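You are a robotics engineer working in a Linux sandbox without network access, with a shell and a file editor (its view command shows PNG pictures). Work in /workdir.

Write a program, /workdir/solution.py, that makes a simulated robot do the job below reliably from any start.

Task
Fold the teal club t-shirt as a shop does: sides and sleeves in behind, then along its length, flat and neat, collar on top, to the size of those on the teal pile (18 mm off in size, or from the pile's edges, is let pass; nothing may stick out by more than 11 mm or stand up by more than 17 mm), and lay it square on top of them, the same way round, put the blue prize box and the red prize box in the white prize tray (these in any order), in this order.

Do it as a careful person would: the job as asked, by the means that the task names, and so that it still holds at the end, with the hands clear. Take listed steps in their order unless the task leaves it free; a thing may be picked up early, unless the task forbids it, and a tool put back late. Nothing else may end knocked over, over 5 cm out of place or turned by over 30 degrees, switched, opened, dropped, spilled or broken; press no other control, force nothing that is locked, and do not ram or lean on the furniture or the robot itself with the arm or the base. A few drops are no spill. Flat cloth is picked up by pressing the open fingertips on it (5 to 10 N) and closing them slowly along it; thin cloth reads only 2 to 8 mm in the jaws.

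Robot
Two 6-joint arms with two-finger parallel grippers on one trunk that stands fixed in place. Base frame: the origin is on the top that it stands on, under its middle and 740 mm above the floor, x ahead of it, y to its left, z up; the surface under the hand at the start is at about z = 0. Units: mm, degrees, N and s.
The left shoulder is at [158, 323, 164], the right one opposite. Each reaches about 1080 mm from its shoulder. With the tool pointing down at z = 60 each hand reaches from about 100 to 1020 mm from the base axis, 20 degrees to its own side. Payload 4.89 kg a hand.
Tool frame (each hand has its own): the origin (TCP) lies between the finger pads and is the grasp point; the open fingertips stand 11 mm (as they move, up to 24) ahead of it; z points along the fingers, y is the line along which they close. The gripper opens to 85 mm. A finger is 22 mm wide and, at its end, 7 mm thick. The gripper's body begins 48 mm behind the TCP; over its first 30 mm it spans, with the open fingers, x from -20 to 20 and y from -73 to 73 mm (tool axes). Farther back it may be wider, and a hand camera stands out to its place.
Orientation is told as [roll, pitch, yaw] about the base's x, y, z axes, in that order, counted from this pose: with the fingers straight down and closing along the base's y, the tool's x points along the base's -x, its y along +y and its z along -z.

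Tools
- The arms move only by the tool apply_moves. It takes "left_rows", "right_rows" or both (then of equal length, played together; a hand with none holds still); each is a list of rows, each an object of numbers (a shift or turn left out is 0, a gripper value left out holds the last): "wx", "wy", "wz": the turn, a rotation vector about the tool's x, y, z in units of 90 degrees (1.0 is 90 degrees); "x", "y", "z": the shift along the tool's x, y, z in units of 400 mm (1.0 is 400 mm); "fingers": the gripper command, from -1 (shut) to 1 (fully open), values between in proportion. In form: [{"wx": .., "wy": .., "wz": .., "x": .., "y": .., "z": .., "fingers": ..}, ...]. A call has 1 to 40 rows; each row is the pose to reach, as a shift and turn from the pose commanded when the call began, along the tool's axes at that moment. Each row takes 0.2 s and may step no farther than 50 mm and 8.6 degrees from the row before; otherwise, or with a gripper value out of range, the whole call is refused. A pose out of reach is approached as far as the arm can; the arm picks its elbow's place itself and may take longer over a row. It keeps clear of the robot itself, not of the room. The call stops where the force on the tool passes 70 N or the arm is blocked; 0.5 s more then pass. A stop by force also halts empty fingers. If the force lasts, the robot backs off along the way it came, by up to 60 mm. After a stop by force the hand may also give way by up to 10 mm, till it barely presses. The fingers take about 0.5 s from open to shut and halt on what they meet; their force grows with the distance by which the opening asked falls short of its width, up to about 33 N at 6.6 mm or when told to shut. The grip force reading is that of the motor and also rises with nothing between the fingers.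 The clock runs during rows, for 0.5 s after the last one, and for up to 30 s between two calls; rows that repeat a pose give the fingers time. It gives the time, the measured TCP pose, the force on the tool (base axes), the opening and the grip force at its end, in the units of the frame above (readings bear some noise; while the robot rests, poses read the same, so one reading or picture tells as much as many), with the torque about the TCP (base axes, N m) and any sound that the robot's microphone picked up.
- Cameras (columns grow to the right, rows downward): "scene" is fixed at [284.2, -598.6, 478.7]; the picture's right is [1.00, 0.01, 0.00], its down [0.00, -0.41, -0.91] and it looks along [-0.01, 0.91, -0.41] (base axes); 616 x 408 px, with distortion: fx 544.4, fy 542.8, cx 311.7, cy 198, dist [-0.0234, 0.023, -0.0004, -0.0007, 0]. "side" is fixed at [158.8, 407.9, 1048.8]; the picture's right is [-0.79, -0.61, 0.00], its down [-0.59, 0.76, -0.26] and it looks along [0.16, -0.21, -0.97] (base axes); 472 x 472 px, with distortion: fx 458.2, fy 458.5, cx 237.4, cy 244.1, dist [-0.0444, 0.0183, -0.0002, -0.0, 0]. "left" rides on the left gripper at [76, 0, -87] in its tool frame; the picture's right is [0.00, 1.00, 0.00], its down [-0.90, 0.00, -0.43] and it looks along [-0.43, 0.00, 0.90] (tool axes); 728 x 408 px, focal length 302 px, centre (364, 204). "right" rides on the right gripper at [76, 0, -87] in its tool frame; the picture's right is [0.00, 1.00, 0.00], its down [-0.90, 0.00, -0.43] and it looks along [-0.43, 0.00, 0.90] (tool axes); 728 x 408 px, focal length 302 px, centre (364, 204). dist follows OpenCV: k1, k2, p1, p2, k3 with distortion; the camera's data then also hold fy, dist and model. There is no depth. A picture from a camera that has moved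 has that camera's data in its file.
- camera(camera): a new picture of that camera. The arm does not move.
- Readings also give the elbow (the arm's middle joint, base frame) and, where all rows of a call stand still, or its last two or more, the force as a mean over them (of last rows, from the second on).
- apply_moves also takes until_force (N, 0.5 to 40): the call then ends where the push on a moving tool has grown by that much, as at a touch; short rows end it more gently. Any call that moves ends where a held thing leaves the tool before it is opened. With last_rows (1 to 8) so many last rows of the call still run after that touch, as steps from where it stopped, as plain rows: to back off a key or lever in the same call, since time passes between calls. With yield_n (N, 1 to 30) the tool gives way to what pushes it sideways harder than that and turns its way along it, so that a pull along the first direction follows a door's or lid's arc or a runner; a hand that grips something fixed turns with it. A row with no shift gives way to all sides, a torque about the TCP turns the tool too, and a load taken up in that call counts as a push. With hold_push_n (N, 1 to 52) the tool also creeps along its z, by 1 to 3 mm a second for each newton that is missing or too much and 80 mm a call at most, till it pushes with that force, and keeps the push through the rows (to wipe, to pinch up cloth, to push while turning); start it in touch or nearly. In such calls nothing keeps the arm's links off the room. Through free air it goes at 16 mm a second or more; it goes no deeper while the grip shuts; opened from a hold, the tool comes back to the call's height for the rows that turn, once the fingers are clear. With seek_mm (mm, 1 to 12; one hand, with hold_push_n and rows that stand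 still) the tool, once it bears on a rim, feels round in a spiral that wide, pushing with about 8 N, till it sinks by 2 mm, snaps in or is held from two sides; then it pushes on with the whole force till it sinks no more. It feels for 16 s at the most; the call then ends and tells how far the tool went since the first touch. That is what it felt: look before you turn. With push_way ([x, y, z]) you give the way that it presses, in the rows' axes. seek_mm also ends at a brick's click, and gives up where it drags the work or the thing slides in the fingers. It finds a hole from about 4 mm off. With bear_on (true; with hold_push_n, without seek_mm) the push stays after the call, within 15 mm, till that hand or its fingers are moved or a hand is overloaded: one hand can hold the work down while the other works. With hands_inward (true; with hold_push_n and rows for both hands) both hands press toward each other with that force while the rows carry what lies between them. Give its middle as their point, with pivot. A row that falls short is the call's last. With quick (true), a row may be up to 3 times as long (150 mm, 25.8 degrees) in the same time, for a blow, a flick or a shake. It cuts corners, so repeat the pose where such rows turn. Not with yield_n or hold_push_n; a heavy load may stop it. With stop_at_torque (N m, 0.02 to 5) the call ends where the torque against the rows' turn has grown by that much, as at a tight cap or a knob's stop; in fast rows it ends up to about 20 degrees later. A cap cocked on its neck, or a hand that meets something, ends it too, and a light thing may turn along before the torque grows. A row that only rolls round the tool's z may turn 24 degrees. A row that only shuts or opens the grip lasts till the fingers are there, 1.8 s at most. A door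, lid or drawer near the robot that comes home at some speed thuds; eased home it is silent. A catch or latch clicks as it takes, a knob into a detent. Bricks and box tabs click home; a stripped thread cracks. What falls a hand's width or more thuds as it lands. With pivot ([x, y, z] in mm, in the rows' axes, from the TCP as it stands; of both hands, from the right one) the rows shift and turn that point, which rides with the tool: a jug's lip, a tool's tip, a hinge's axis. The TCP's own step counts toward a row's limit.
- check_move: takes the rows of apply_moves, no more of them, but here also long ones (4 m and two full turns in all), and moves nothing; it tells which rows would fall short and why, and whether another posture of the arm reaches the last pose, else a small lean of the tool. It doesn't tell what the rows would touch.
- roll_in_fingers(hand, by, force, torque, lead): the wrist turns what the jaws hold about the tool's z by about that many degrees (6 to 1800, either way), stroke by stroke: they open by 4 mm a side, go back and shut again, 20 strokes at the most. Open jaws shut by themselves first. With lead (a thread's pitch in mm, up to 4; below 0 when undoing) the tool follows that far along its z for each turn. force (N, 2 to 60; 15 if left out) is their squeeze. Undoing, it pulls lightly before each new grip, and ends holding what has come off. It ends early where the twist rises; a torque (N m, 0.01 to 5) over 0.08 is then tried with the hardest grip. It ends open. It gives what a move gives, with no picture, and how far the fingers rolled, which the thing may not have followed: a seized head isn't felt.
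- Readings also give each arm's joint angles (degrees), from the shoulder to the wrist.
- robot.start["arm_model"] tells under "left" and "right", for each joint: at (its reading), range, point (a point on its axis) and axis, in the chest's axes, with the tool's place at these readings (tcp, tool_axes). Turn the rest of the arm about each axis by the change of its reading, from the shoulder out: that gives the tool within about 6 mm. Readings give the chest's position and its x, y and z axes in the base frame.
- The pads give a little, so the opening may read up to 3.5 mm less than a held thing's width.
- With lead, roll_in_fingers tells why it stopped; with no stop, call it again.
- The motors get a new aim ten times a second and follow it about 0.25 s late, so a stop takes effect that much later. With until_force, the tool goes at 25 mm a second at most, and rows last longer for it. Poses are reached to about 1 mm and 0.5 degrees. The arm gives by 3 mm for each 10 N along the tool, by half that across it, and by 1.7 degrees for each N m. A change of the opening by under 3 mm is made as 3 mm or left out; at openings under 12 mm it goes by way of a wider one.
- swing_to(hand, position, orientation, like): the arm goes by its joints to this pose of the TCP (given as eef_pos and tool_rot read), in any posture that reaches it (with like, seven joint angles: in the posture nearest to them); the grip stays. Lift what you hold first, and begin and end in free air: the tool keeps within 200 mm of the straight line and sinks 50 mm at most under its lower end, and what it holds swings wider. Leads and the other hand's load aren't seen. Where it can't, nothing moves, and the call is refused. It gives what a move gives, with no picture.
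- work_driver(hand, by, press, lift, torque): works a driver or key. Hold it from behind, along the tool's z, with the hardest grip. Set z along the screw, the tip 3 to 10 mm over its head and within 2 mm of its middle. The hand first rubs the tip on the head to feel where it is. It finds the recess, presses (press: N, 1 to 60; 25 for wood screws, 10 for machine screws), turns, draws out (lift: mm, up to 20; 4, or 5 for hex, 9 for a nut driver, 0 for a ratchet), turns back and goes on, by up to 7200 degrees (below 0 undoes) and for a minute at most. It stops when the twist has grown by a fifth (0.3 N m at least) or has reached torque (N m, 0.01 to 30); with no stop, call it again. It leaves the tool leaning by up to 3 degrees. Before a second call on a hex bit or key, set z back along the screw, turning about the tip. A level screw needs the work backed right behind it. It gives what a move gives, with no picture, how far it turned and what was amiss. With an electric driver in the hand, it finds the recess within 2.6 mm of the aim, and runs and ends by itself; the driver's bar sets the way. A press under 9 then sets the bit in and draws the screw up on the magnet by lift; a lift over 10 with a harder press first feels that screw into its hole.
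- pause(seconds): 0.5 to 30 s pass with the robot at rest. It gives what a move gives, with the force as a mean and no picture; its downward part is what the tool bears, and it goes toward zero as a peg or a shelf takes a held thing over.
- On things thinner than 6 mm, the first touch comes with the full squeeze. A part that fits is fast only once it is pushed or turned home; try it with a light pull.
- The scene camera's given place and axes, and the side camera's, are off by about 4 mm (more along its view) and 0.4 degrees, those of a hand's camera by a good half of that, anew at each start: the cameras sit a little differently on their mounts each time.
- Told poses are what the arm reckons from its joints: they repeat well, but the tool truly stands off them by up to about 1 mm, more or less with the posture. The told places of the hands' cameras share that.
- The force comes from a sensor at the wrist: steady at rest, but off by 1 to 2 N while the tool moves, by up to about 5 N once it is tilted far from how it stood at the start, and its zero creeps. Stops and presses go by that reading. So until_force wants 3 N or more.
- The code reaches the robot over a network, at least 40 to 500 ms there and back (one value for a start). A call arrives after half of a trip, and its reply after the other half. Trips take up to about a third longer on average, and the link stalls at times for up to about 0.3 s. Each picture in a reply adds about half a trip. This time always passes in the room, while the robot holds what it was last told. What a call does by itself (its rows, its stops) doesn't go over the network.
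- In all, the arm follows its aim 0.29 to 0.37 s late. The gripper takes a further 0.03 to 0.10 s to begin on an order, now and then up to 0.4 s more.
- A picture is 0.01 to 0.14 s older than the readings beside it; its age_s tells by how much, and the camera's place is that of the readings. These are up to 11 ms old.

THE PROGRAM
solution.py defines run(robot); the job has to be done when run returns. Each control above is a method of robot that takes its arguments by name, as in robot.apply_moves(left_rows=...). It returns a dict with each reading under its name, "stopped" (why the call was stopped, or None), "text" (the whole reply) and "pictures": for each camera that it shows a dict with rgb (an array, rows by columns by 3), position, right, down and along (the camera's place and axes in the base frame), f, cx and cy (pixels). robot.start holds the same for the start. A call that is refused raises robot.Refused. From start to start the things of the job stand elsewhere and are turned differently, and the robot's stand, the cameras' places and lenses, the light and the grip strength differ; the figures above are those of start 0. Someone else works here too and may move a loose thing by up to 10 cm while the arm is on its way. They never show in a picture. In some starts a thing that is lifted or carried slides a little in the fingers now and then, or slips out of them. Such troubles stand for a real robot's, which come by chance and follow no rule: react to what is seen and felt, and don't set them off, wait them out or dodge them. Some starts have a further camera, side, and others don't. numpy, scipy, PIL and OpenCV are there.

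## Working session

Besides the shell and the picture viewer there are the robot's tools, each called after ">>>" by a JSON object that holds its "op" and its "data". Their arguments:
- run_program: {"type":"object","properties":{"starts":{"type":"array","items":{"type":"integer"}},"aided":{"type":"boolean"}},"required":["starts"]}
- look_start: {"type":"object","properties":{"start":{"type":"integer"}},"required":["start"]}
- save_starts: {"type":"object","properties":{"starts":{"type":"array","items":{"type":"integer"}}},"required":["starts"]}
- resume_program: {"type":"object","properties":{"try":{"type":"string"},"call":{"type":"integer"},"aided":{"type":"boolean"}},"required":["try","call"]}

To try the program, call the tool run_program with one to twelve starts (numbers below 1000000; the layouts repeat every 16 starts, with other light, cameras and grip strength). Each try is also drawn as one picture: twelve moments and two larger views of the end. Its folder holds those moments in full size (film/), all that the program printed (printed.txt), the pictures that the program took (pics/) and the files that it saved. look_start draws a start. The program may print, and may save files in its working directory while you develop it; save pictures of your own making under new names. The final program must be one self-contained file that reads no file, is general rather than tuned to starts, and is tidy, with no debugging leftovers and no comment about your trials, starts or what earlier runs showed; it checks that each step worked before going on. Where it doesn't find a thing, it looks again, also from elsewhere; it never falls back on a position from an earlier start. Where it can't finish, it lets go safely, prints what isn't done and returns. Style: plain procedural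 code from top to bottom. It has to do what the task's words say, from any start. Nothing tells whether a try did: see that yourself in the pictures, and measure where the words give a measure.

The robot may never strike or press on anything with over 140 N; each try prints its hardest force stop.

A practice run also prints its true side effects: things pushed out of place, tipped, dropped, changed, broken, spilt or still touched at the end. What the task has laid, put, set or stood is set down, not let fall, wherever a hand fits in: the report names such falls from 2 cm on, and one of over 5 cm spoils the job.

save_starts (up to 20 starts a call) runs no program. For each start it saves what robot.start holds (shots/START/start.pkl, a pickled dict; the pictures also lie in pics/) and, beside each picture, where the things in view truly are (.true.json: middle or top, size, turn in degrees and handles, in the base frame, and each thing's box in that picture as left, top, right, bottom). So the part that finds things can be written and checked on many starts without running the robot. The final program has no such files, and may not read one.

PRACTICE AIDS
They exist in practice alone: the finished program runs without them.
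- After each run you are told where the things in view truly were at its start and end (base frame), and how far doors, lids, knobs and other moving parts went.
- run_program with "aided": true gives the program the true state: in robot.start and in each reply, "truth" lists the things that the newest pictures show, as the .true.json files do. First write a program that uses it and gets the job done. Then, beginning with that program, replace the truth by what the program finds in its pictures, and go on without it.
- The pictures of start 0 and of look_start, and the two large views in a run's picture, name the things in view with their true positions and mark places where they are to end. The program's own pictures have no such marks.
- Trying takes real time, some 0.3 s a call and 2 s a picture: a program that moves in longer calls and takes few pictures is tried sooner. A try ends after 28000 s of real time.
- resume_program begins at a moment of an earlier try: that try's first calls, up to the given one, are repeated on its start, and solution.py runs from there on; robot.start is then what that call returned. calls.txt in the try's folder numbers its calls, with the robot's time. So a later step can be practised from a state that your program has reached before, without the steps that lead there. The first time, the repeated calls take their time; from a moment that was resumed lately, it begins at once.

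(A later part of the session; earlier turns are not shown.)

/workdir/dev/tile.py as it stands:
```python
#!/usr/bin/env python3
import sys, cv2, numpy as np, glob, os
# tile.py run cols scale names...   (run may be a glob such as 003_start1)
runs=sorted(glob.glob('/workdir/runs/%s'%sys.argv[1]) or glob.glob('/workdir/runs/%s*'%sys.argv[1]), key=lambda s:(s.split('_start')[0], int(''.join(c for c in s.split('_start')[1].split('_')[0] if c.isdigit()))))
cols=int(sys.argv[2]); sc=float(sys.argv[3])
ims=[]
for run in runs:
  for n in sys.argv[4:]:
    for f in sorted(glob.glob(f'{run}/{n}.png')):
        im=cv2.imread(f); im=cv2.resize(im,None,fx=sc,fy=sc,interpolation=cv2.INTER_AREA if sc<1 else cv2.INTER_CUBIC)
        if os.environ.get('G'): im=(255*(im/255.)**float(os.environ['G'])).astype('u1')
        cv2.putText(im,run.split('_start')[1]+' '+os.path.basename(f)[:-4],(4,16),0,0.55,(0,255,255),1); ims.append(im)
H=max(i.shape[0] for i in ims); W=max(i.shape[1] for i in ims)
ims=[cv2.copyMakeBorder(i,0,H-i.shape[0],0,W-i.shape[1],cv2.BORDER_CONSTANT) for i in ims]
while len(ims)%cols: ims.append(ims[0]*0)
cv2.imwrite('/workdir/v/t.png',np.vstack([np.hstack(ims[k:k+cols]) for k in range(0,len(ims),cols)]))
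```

View /workdir/v/t.png

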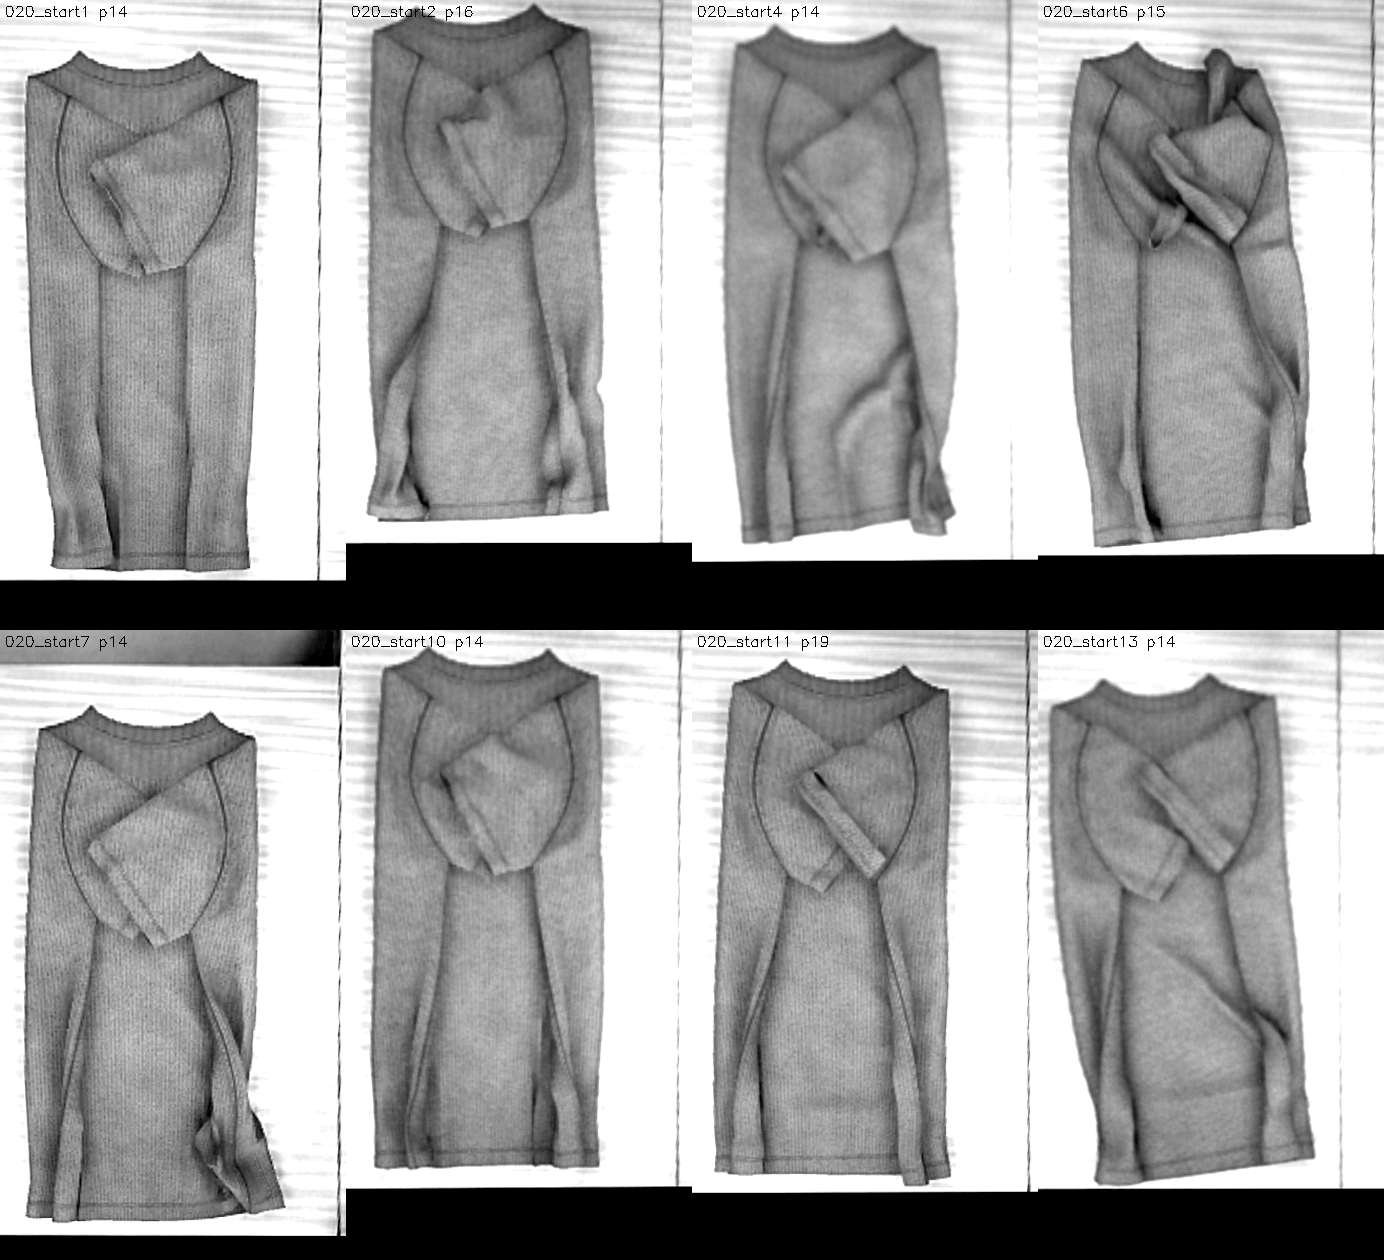

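```bash
cd /workdir/dev; G=0.75 python3 tile.py '020_start1' 4 0.55 'hover*'; cp ../v/t.png ../v/a.png;  G=0.75 python3 tile.py '020_start[26]' 4 0.55 'hover*'; python3 -c "
import cv2,numpy as np
cv2.imwrite('/workdir/v/t.png',np.vstack([cv2.imread('/workdir/v/a.png'),cv2.imread('/workdir/v/t.png')]))"; grep -A12 -h 'p05_overview' ../runs/020_start1/log.txt | cut -c1-250; grep MOUNT ../runs/020*/log.txt | cut -c1-170; tail -32 ../runs/020_start6/log.txt | cut -c1-220
```

```text
PIC p05_overview [15] {'centre': [430.0, 640.0, 2.0], 'top_z': 7.0, 'own_corners': [[167.0, 462.0, 2.0], [173.0, 826.0, 3.0], [561.0, 912.0, 3.0], [553.0, 363.0, 3.0]]}
[16] t=29.5 real=41 l q=[407.2, 635.5, 490.1, 0.2, -9.8, 0.2] F=[0.5, 0.8, 0.1] w=85.3 g=0.1 
PIC p06_overview [17] {'centre': [430.0, 640.0, 2.0], 'top_z': 7.0, 'own_corners': [[167.0, 462.0, 2.0], [173.0, 826.0, 3.0], [561.0, 912.0, 3.0], [553.0, 363.0, 3.0]]}
MOUNT {'left': array([3.45592169, 2.64645002]), 'right': array([0., 0.])} FRAME [171.71598454 644.20663445  -1.12340288] 15:180/-181 60:180/-181 120:180/-181 180:181/-182 240:181/-181 300:235/-235 360:273/-273 420:201/-220 450:163/-167 a -2..495
[18] t=33.0 real=45 l q=[524.1, 887.2, 80.8, 30.7, 0.3, -0.5] F=[-0.1, -0.4, 0.1] w=22.0 g=0.1 
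[20] t=34.7 real=54 l q=[523.4, 889.1, 30.9, 30.7, 0.1, 0.1] F=[0.1, 0.2, 0.5] w=22.0 g=0.1 
[21] t=42.5 real=239 l q=[523.6, 889.6, 25.9, 31.0, 0.0, 0.1] F=[0.4, -0.8, 8.5] w=4.3 g=8.1 
PINCH 22 True
[22] t=47.1 real=421 l q=[523.5, 606.9, 25.2, -30.9, 23.2, 38.7] F=[-2.4, -0.1, 2.3] w=3.6 g=5.5 
PIC p07_fold_sleeve [23] {'centre': [430.0, 615.0, 4.0], 'top_z': 32.0, 'own_corners': [[171.0, 462.0, 2.0], [178.0, 735.0, 6.0], [562.0, 595.0, 14.0], [557.0, 371.0, 2.0]]}
[24] t=49.0 real=456 l q=[523.3, 606.6, 25.7, -31.4, 23.5, 38.5] F=[-1.9, -0.1, 3.5] w=20.0 g=0.1 
[25] t=50.8 real=472 l q=[513.1, 588.9, 104.6, -30.9, 23.2, 38.7] F=[-1.9, 0.1, 0.1] w=19.6 g=0.0 
[26] t=54.4 real=474 l q=[406.9, 634.0, 490.9, 0.3, -9.6, 0.2] F=[0.5, 0.9, -0.6] w=84.8 g=0.0 
../runs/020_start1/log.txt:MOUNT {'left': array([3.45592169, 2.64645002]), 'right': array([0., 0.])} FRAME [171.71598454 644.20663445  -1.12340288] 15:180/-181 60:180/-18
../runs/020_start10/log.txt:MOUNT {'left': array([-1.38157561, -4.47560438]), 'right': array([0., 0.])} FRAME [200.31269756 658.71864605  -1.01673616] 15:180/-180 60:180/
../runs/020_start11/log.txt:MOUNT {'left': array([-0.8046381 , -0.69659426]), 'right': array([0., 0.])} FRAME [192.56822712 667.31478122  -2.25153657] 15:179/-179 60:179/
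../runs/020_start13/log.txt:MOUNT {'left': array([-3.00537202, -1.47798168]), 'right': array([0., 0.])} FRAME [1.96161824e+02 6.21877856e+02 4.23163606e-01] 15:178/-178 6
../runs/020_start2/log.txt:MOUNT {'left': array([-1.45163666,  0.61308012]), 'right': array([0., 0.])} FRAME [2.18961731e+02 6.37278090e+02 2.76193418e-01] 15:179/-179 60
../runs/020_start4/log.txt:MOUNT {'left': array([-0.69128983,  3.98471458]), 'right': array([0., 0.])} FRAME [1.97234692e+02 6.37247895e+02 6.02541840e-01] 15:178/-179 60
../runs/020_start6/log.txt:MOUNT {'left': array([ 1.87314367, -0.1801217 ]), 'right': array([0., 0.])} FRAME [204.41151432 649.68137131   1.25333732] 15:179/-179 60:179/-
../runs/020_start7/log.txt:MOUNT {'left': array([-0.92914392,  3.7531785 ]), 'right': array([0., 0.])} FRAME [148.0387369  666.87546964  -1.53507836] 15:180/-180 60:180/-
[96] t=172.1 real=1197 r q=[310.9, 259.9, 159.8, 89.2, 0.0, 0.1] F=[-0.2, 0.3, -0.2] w=64.9 g=0.2 
[97] t=175.4 real=1201 r q=[249.4, 170.4, 321.7, -0.2, -9.8, -0.3] F=[0.5, 0.4, -0.1] w=84.8 g=0.0 
PIC p22_look_from [98] {'centre': [444.0, 650.0, 8.0], 'top_z': 36.0, 'own_corners': [[210.0, 550.0, 22.0], [199.0, 679.0, 22.0], [557.0, 632.0, 17.0], [576.0, 679.0, 23.0]]}
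[99] t=177.1 real=1206 r q=[241.1, 212.1, 320.9, 0.4, -10.3, 0.0] F=[0.1, 0.8, -0.3] w=84.8 g=0.0 right hand out of reach, approached as far as the arm can: row 2 (row 2: the arm would meet the other arm; short by 8.0 mm
PIC p23_look_from [100] {'centre': [444.0, 650.0, 8.0], 'top_z': 36.0, 'own_corners': [[210.0, 550.0, 22.0], [199.0, 679.0, 22.0], [557.0, 632.0, 17.0], [576.0, 679.0, 23.0]]}
[101] t=178.6 real=1211 r q=[241.1, 212.0, 321.0, 0.4, -10.3, 0.1] F=[0.1, 0.5, -0.3] w=84.8 g=0.1 right hand out of reach, approached as far as the arm can: row 1 (row 1: the arm would meet the other arm; short by 8.0 m
PIC p24_look_from [102] {'centre': [444.0, 650.0, 8.0], 'top_z': 36.0, 'own_corners': [[210.0, 550.0, 22.0], [199.0, 679.0, 22.0], [557.0, 632.0, 17.0], [576.0, 679.0, 23.0]]}
[103] t=180.5 real=1216 r q=[249.4, 170.4, 321.4, -0.2, -9.8, -0.3] F=[0.2, 0.5, 0.1] w=84.8 g=0.0 
PIC p25_look_from [104] {'centre': [444.0, 650.0, 8.0], 'top_z': 36.0, 'own_corners': [[210.0, 550.0, 22.0], [199.0, 679.0, 22.0], [557.0, 632.0, 17.0], [576.0, 679.0, 23.0]]}
[105] t=182.7 real=1220 r q=[279.2, 59.3, 320.7, -0.0, -9.8, 0.2] F=[0.5, 0.9, 0.3] w=84.8 g=0.0 
PIC p26_look_from [106] {'centre': [444.0, 650.0, 8.0], 'top_z': 36.0, 'own_corners': [[210.0, 550.0, 22.0], [199.0, 679.0, 22.0], [557.0, 632.0, 17.0], [576.0, 679.0, 23.0]]}
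[107] t=184.8 real=1225 r q=[280.2, 59.4, 320.8, -0.0, -10.3, 0.2] F=[0.0, 0.7, 0.0] w=84.8 g=0.0 
PIC p27_look_from [108] {'centre': [444.0, 650.0, 8.0], 'top_z': 36.0, 'own_corners': [[210.0, 550.0, 22.0], [199.0, 679.0, 22.0], [557.0, 632.0, 17.0], [576.0, 679.0, 23.0]]}
[109] t=186.9 real=1230 r q=[265.2, 44.5, 321.6, -0.1, -9.8, -0.3] F=[0.5, 0.6, 0.0] w=84.8 g=0.1 
PIC p28_look_from [110] {'centre': [444.0, 650.0, 8.0], 'top_z': 36.0, 'own_corners': [[210.0, 550.0, 22.0], [199.0, 679.0, 22.0], [557.0, 632.0, 17.0], [576.0, 679.0, 23.0]]}
[111] t=190.8 real=1237 r q=[334.6, 46.1, 110.1, 88.0, -0.1, 0.0] F=[0.6, 0.5, 0.1] w=84.8 g=0.1 
PIC p29_take_box [112] {'centre': [444.0, 650.0, 8.0], 'top_z': 36.0, 'own_corners': [[210.0, 550.0, 22.0], [199.0, 679.0, 22.0], [557.0, 632.0, 17.0], [576.0, 679.0, 23.0]]}
[113] t=192.7 real=1241 r q=[333.8, 46.1, 68.0, 92.1, -0.0, 0.1] F=[0.6, 0.2, 0.1] w=77.9 g=0.1 
[114] t=194.9 real=1244 r q=[333.6, 47.4, 31.8, 92.1, -0.1, 0.1] F=[0.2, 0.3, -0.4] w=77.9 g=0.0 
[115] t=197.0 real=1248 r q=[334.4, 47.3, 32.1, 92.1, -0.1, -0.0] F=[0.7, 0.2, -0.4] w=50.8 g=37.7 
[116] t=198.3 real=1251 r q=[334.1, 46.9, 74.2, 91.7, 0.1, -0.2] F=[1.0, 0.5, -0.6] w=50.8 g=37.3 
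[117] t=200.5 real=1256 r q=[308.8, 180.1, 73.8, 89.0, 0.1, 0.1] F=[0.5, -0.2, -0.5] w=50.8 g=37.6 
PIC p30_put_box_in_tray [118] {'centre': [444.0, 650.0, 8.0], 'top_z': 36.0, 'own_corners': [[210.0, 550.0, 22.0], [199.0, 679.0, 22.0], [557.0, 632.0, 17.0], [576.0, 679.0, 23.0]]}
[119] t=203.9 real=1264 r q=[308.9, 180.1, 28.1, 89.0, 0.1, 0.1] F=[0.4, 0.7, 0.7] w=50.8 g=37.5 STOP stopped in row 14 (right hand): the force on the tool changed by as much as was asked; the commanded pose now lies on 
[120] t=205.5 real=1267 r q=[308.8, 180.0, 28.1, 89.0, 0.1, 0.1] F=[0.4, 0.3, -0.1] w=65.1 g=0.0 
[121] t=207.9 real=1272 r q=[309.3, 180.3, 160.2, 89.0, 0.1, 0.1] F=[0.5, 0.3, 0.0] w=65.1 g=0.1 
[122] t=211.2 real=1276 r q=[250.2, 169.9, 321.1, 0.1, -10.3, -0.2] F=[0.3, 0.4, -0.3] w=85.3 g=0.0 
PIC p31_look_from [123] {'centre': [444.0, 650.0, 8.0], 'top_z': 36.0, 'own_corners': [[210.0, 550.0, 22.0], [199.0, 679.0, 22.0], [557.0, 632.0, 17.0], [576.0, 679.0, 23.0]]}
[124] t=212.8 real=1280 r q=[242.2, 211.5, 320.5, 0.2, -9.8, -0.2] F=[0.4, 0.1, 0.2] w=85.3 g=0.1 right hand out of reach, approached as far as the arm can: row 2 (row 2: the arm would meet the other arm; short by 9.0 mm
PIC p32_look_from [125] {'centre': [444.0, 650.0, 8.0], 'top_z': 36.0, 'own_corners': [[210.0, 550.0, 22.0], [199.0, 679.0, 22.0], [557.0, 632.0, 17.0], [576.0, 679.0, 23.0]]}
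[126] t=214.4 real=1284 r q=[242.2, 211.4, 320.7, 0.2, -9.8, -0.1] F=[0.5, 0.3, 0.2] w=85.3 g=0.1 right hand out of reach, approached as far as the arm can: row 1 (row 1: the arm would meet the other arm; short by 9.0 mm
PIC p33_look_from [127] {'centre': [444.0, 650.0, 8.0], 'top_z': 36.0, 'own_corners': [[210.0, 550.0, 22.0], [199.0, 679.0, 22.0], [557.0, 632.0, 17.0], [576.0, 679.0, 23.0]]}
```

View /workdir/v/t.png

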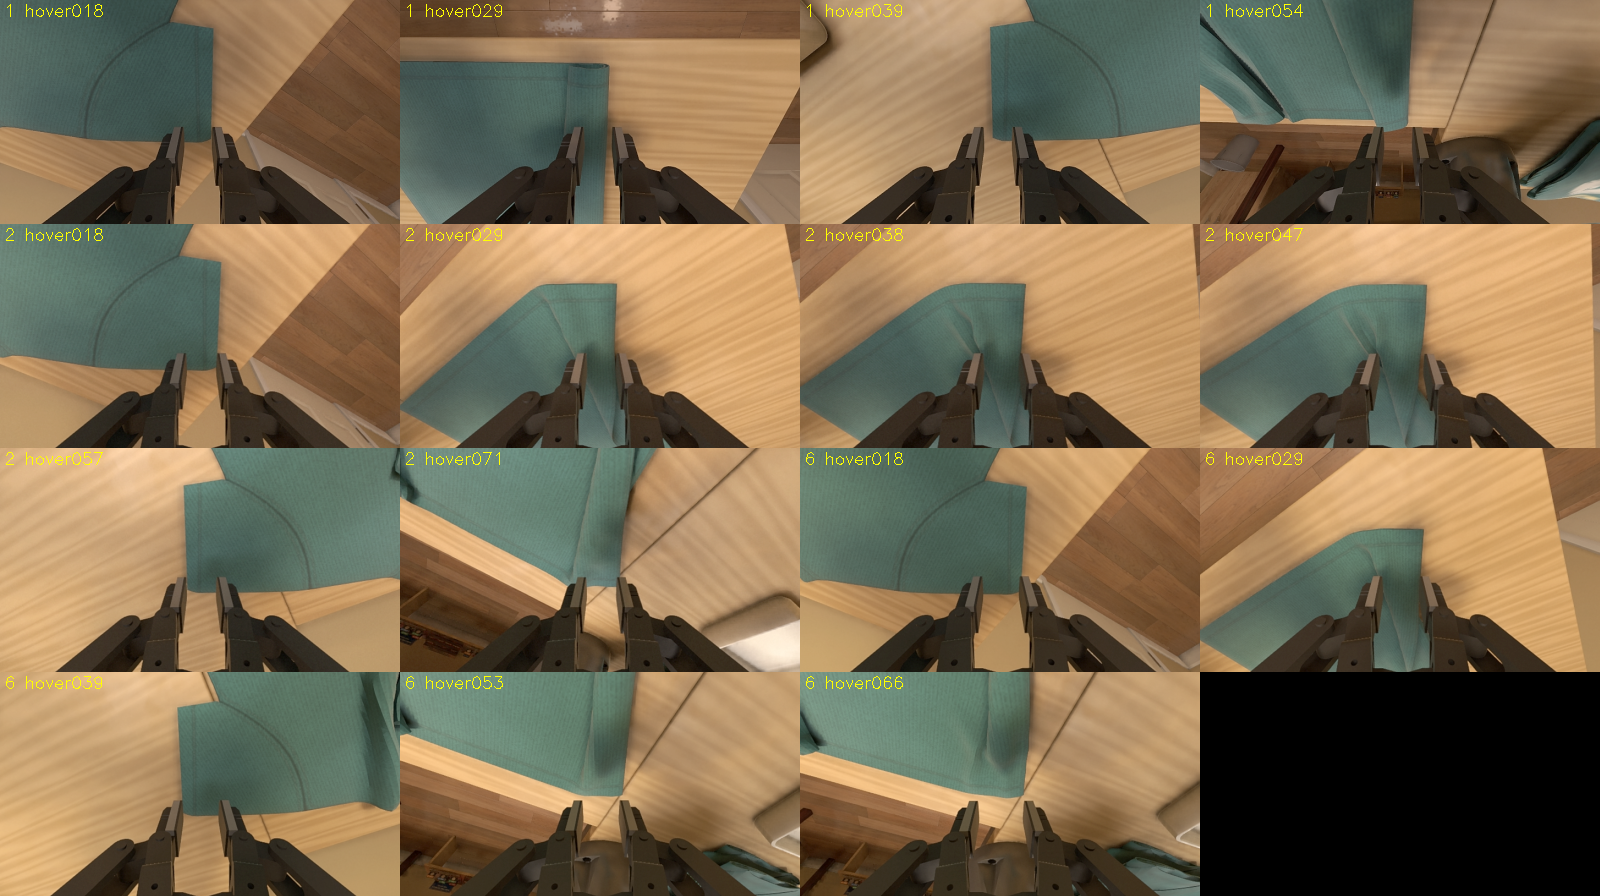

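```bash
cd /workdir/dev/m; wc -l *; cat a_base.py
```

```text
  311 a_base.py
  244 b_steps.py
   40 x1.py
   44 z_dev.py
  639 total
"""Fold the teal T-shirt, lay it on the pile, then put both prize boxes in the tray.

A pose is [x, y, z, yaw, lean x, lean y]; the lean is the angle by which the fingers point
off the vertical, as a vector on the table. A frame is [x, y, angle]; in it, a runs ahead
(toward the collar) and b to the left. Units are mm, degrees and N.
"""
import cv2
import numpy as np
from scipy.optimize import least_squares
from scipy.spatial import cKDTree
from scipy.spatial.transform import Rotation

LEFT, RIGHT, BOTH = ('left',), ('right',), ('left', 'right')
DOWN = np.diag([-1.0, 1.0, -1.0])
OPEN = 85
TIP = 24                      # the nearly shut fingertips stand this far ahead of the TCP
CAMERA = np.array([76.0, 0.0, -87.0])
LEFT_BASE = np.array([60.0, 420.0])
FINGER = np.array([[0, 408], [0, 400], [60, 325], [150, 305], [215, 255], [228, 241],
                   [258, 241], [265, 275], [238, 375], [275, 408]])
GRIPPER_IN_VIEW = [FINGER, FINGER * [-1, 1] + [720, 0],
                   np.array([[270, 408], [280, 376], [440, 376], [450, 408]])]

state = {}


# ---------------------------------------------------------------- geometry

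def unit(degrees):
    return np.array([np.cos(np.radians(degrees)), np.sin(np.radians(degrees))])


def perp(u):
    return np.array([-u[1], u[0]])


def angle(u):
    return np.degrees(np.arctan2(u[1], u[0]))


def wrap(degrees, near, period=180):
    return near + (degrees - near + period / 2) % period - period / 2


def local(points, frame):
    return (points - frame[:2]) @ np.array([unit(frame[2]), unit(frame[2] + 90)]).T


def world(frame, a, b):
    return frame[:2] + a * unit(frame[2]) + b * unit(frame[2] + 90)


def at(xy, z, yaw=0, lean=(0, 0)):
    return np.array([xy[0], xy[1], z, yaw, lean[0], lean[1]], float)


def axes(q):
    turn = Rotation.from_rotvec([q[5], -q[4], 0], degrees=True) * Rotation.from_euler('z', q[3], degrees=True)
    return turn.as_matrix() @ DOWN


def tip_at(xy, z, yaw=0, lean=(0, 0)):
    """The pose that puts the fingertips, not the TCP, at this place."""
    q = at(xy, z, yaw, lean)
    q[:3] -= TIP * axes(q)[:, 2]
    return q


def shifted(q, xy=(0, 0), z=0):
    return q + [xy[0], xy[1], z, 0, 0, 0]


def arc(start, end, height, count=12):
    return [shifted(start + (end - start) * (1 - np.cos(t)) / 2, z=height * np.sin(t))
            for t in np.linspace(0, np.pi, count + 1)[1:]]


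# ---------------------------------------------------------------- moving

def pose(hands):
    """The measured poses, one row a hand, with the yaw unwrapped by the joint angles."""
    poses = []
    for hand in hands:
        reading = state['reading']
        position, joints = reading[hand + '_eef_pos'], reading[hand + '_joint angles']
        tool = Rotation.from_euler('xyz', reading[hand + '_tool_rot'], degrees=True).as_matrix() @ DOWN
        tilt = np.degrees(np.arccos(np.clip(-tool[2, 2], -1, 1)))
        q = at(position, position[2], 0, tilt * unit(angle(tool[:, 2])))
        wrist = (joints[6] - joints[0]) * (1 if hand == 'left' else -1)
        q[3] = wrap(-angle((axes(q).T @ tool)[:, 0]), wrist, 360)
        poses.append(q)
    return np.array(poses)


def opening(hands):
    return np.array([state['reading'][hand + '_width'] for hand in hands])


def rows_for(hands, path):
    """Turns a list of (poses, opening) into the rows of one call."""
    rows = {}
    for i, (hand, start) in enumerate(zip(hands, pose(hands))):
        tool = axes(start)
        rows[hand + '_rows'] = []
        for poses, width in path:
            q = np.reshape(poses, (-1, 6))[i]
            shift = tool.T @ (q[:3] - start[:3]) / 400
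            turn = Rotation.from_matrix(tool.T @ axes(q)).as_rotvec(degrees=True) / 90
            row = dict(zip(('x', 'y', 'z', 'wx', 'wy', 'wz'), map(float, (*shift, *turn))))
            if width is not None:
                row['fingers'] = float(np.clip(2 * width / OPEN - 1, -1, 1))
            rows[hand + '_rows'].append(row)
    return rows


def send(hands, path, **options):
    state['reading'] = state['robot'].apply_moves(**rows_for(hands, path), **options)
    return state['reading']['stopped']


def try_move(hands, ways, width=None, step=48, turn=8.2, rest=0, **options):
    """Moves through the way poses; tells whether the hands arrived."""
    path, last = [], pose(hands)
    for way in ways:
        way = np.reshape(way, (-1, 6))
        count = int(np.ceil(max(np.linalg.norm((way - last)[:, :3], axis=1).max() / step,
                                np.linalg.norm((way - last)[:, 3:], axis=1).max() / turn, 1)))
        path += [last + (way - last) * i / count for i in range(1, count + 1)]
        last = way
    path += [last] * rest
    while path:
        start = pose(hands)
        count = next((i for i, q in enumerate(path[:40]) if np.abs(q - start)[:, 3].max() > 150), 40)
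        part, path = path[:max(count, 1)], path[max(count, 1):]
        if send(hands, [(q, width) for q in part], **options):
            return False
        if np.linalg.norm(pose(hands) - part[-1], axis=1).max() > 15:
            return False
    return True


def move(hands, ways, width=None, **options):
    if not try_move(hands, ways, width, **options):
        raise RuntimeError('a move ended early: %s' % (state['reading']['stopped'] or 'out of reach'))


def reachable(hands, ways):
    reply = state['robot'].check_move(**rows_for(hands, [(q, None) for q in ways]))
    return 'every row is in reach' in reply['text']


def clear_of_base(ways):
    """Whether the left hand reaches these poses with some room to spare near its own base."""
    return reachable(LEFT, [shifted(q, 6 * unit(angle(LEFT_BASE - q[:2]))) for q in ways])


def let_go(hands, width, wipe, rise):
    """Opens the jaws a little, wipes off what they held and rises."""
    here = pose(hands)
    send(hands, [(here, width)] * 3)
    move(hands, [shifted(here, wipe, rise), shifted(here, wipe, rise + 60)], width, step=25)


# ---------------------------------------------------------------- seeing

def take_picture(hands):
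    """A new picture, with the camera's place corrected by the known error of its mount."""
    picture = state['robot'].camera(camera=hands[0])['pictures'][hands[0]]
    right, down = state['mount'][hands[0]]
    return dict(picture, position=picture['position'] + right * picture['right'] + down * picture['down'])


def calibrate(hands, first, second):
    """Corrects a camera's mount by where it saw one thing in two (picture, xy) views from opposite sides."""
    across = [np.array([picture['right'][:2], picture['down'][:2]]).T for picture, _ in (first, second)]
    error = np.linalg.solve(across[0] - across[1], second[1] - first[1])
    if np.linalg.norm(error) < 12:
        state['mount'][hands[0]] = state['mount'][hands[0]] + error


def project(picture, xy, z):
    ray = np.concatenate([xy, np.full(xy.shape[:-1] + (1,), z)], axis=-1) - picture['position']
    depth = np.maximum(ray @ picture['along'], 1e-3)
    return np.stack([picture['f'] * (ray @ picture['right']) / depth + picture['cx'],
                     picture['f'] * (ray @ picture['down']) / depth + picture['cy']], axis=-1)


def square_grid(half):
    return np.dstack(np.meshgrid(*[np.arange(-half, half + 1.0)] * 2))


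def colour_mask(picture, colour, centre, z, half, gaps):
    """Where the colour is seen on the plane at height z, 1 mm a cell, and what is seen at all."""
    pixels = project(picture, square_grid(half) + centre, z).clip(-9, 9999).astype('f4')
    free = np.zeros(picture['rgb'].shape[:2], 'u1')
    free[2:-2, 2:-2] = 1
    for part in GRIPPER_IN_VIEW:
        cv2.fillPoly(free, [part], 0)
    seen = cv2.remap(cv2.erode(free, np.ones((7, 7), 'u1')), pixels, None, cv2.INTER_NEAREST)
    rgb = picture['rgb'].astype('f4') + 4
    r, g, b = rgb.reshape(-1, 3).T
    woody = (r > 1.1 * g) & (g > 1.25 * b) & (g > 40)
    wood = np.median(rgb.reshape(-1, 3)[woody if woody.any() else slice(None)], axis=0)
    plan = cv2.GaussianBlur(cv2.remap(rgb, pixels, None, cv2.INTER_LINEAR, borderValue=(1, 1, 1)), (0, 0), 1.2)
    r, g, b = np.log(plan / wood).transpose(2, 0, 1)
    mask = {'teal': plan[..., 1] > plan[..., 0] + 2,
            'white': (b - g > 0.18) & (np.abs(g - r - 0.17) < 0.15) & (g > -1.0),
            'red': (r - g > 0.22) & (b - g > -0.05),
            'blue': (b - g > 0.48) & (b - r > 0.75)}[colour].astype('u1') * seen
    mask = cv2.morphologyEx(mask, cv2.MORPH_CLOSE, cv2.getStructuringElement(cv2.MORPH_ELLIPSE, (gaps, gaps)))
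    return cv2.morphologyEx(mask, cv2.MORPH_OPEN, np.ones((3, 3), 'u1')), seen


def middle(points):
    moments = cv2.moments(points.astype('f4'))
    return np.array([moments['m10'], moments['m01']]) / moments['m00']


def cloth_near(picture, centre, z, gaps=1, half=450):
    """The outline of the piece of teal cloth nearest to centre and the share of it that is a true edge."""
    mask, seen = colour_mask(picture, 'teal', centre, z, half, gaps)
    pieces = cv2.findContours(mask, cv2.RETR_EXTERNAL, cv2.CHAIN_APPROX_NONE)[0]
    pieces = [piece for piece in pieces if cv2.contourArea(piece) > 15000]
    if not pieces:
        return None, 0
    cells = max(pieces, key=lambda piece: cv2.pointPolygonTest(piece, (half, half), True))[:, 0]
    inside = cv2.erode(seen, np.ones((9, 9), 'u1'), borderValue=0)
    return cells - half + np.asarray(centre, float), inside[cells[:, 1], cells[:, 0]].mean()


def block(picture, colour, centre, z, size, reach):
    """The rectangle of this colour and size that fits best within reach of centre: its frame,
    how well it fits where it is seen, and the share of it that is seen."""
    half = int(np.hypot(*size) / 2) + 12
    mask, seen = colour_mask(picture, colour, centre, z, reach + half, 13)
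    votes = ((2.0 * mask - 1) * seen).astype('f4')

    def match(yaw):
        outside = (np.abs(local(square_grid(half), np.array([0, 0, yaw]))) - np.divide(size, 2)).max(2)
        template = (np.clip(-outside / 3, -1, 1) * (np.abs(outside) < 12)).astype('f4')
        _, score, _, (x, y) = cv2.minMaxLoc(cv2.matchTemplate(votes, template, cv2.TM_CCORR))
        visible = (np.abs(template) * seen[y:y + 2 * half + 1, x:x + 2 * half + 1]).sum()
        return score, (np.array([*(centre + [x - reach, y - reach]), yaw]),
                       score / max(visible, 1), visible / np.abs(template).sum())

    rough = max(range(0, 180, 6), key=lambda yaw: match(yaw)[0])
    return max((match(yaw) for yaw in range(rough - 4, rough + 5)), key=lambda found: found[0])[1]


def normals(points):
    along = np.roll(points, -5, 0) - np.roll(points, 5, 0)
    return along[:, ::-1] * [-1, 1] / (np.linalg.norm(along, axis=1, keepdims=True) + 1e-9)


def fit_line(points):
    centre = points.mean(0)
    way = np.linalg.svd(points - centre, full_matrices=False)[2][0]
    return centre, way * np.sign(way @ (points[-1] - points[0]))


def hem_corner(points, frame, side):
    """The shirt's lower corner on one side and the way from there up its seam."""
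    a, b = local(points, frame).T
    index = np.argmax(side * b - 0.6 * a - 1e3 * (a > 150))
    lines = [fit_line(points[(index + way * np.arange(8, 55)) % len(points)]) for way in (1, -1)]
    on_seam, way = max(lines, key=lambda line: line[1] @ unit(frame[2]))
    return on_seam + way * (way @ (points[index] - on_seam)), way


def cuff_edge(points, frame, side):
    """The lower end of a cuff, the way from there up the cuff, and the cuff's length."""
    shape = local(points, frame)
    outward = normals(shape) @ unit(side * 120)
    cuff = points[(outward > 0.85) & (side * shape[:, 1] > (side * shape[:, 1]).max() - 80) & (shape[:, 0] > 200)]
    if len(cuff) < 40:
        raise RuntimeError('a cuff cannot be made out')
    across = cuff @ unit(frame[2] + side * 120)
    cuff = cuff[np.abs(across - np.percentile(across, 70)) < 14]
    centre, way = fit_line(cuff[np.argsort(cuff @ unit(frame[2]))])
    low, high = np.percentile((cuff - centre) @ way, [1, 99]) + [-4, 4]
    return centre + low * way, way, high - low


def edge_at(shape, a, side):
    """How far to the left (side 1) or right (side -1) an outline in its frame reaches at a."""
    return side * (side * shape[np.abs(shape[:, 0] - a) < 4, 1]).max()


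def track(points, frame, shape, kept):
    """Moves the frame so that the kept part of its former shape lies on the new outline."""
    normal, shape, tree = normals(shape)[kept][::3], shape[kept][::3], cKDTree(points)
    for reach in (40, 20, 10, 6, 4):
        distance, i = tree.query([world(frame, a, b) for a, b in shape])
        near = distance < reach
        frame = least_squares(lambda f: ((local(points[i[near]], f) - shape[near]) * normal[near]).sum(1),
                              frame, loss='soft_l1').x
    return frame


def packet_frame(points, heading):
    """Of a folded shirt: the frame at the middle of its fold, its length and its width."""
    frame = np.r_[middle(points), heading]
    for _ in range(3):
        a, b = local(points, frame).T
        start = np.percentile(a, 5)
        flank = (a > start + 25) & (a < start + 185)
        left, right = [np.polyfit(a[flank & (s * b > 60)], b[flank & (s * b > 60)], 1) for s in (1, -1)]
        fold = np.median(a[(a < start + 25) & (np.abs(b) < 85)])
        slope, offset = (left + right) / 2
        frame = np.r_[world(frame, fold, offset + slope * fold), frame[2] + np.degrees(np.arctan(slope))]
    return frame, a.max() - fold, np.polyval(left - right, fold + 110)
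```

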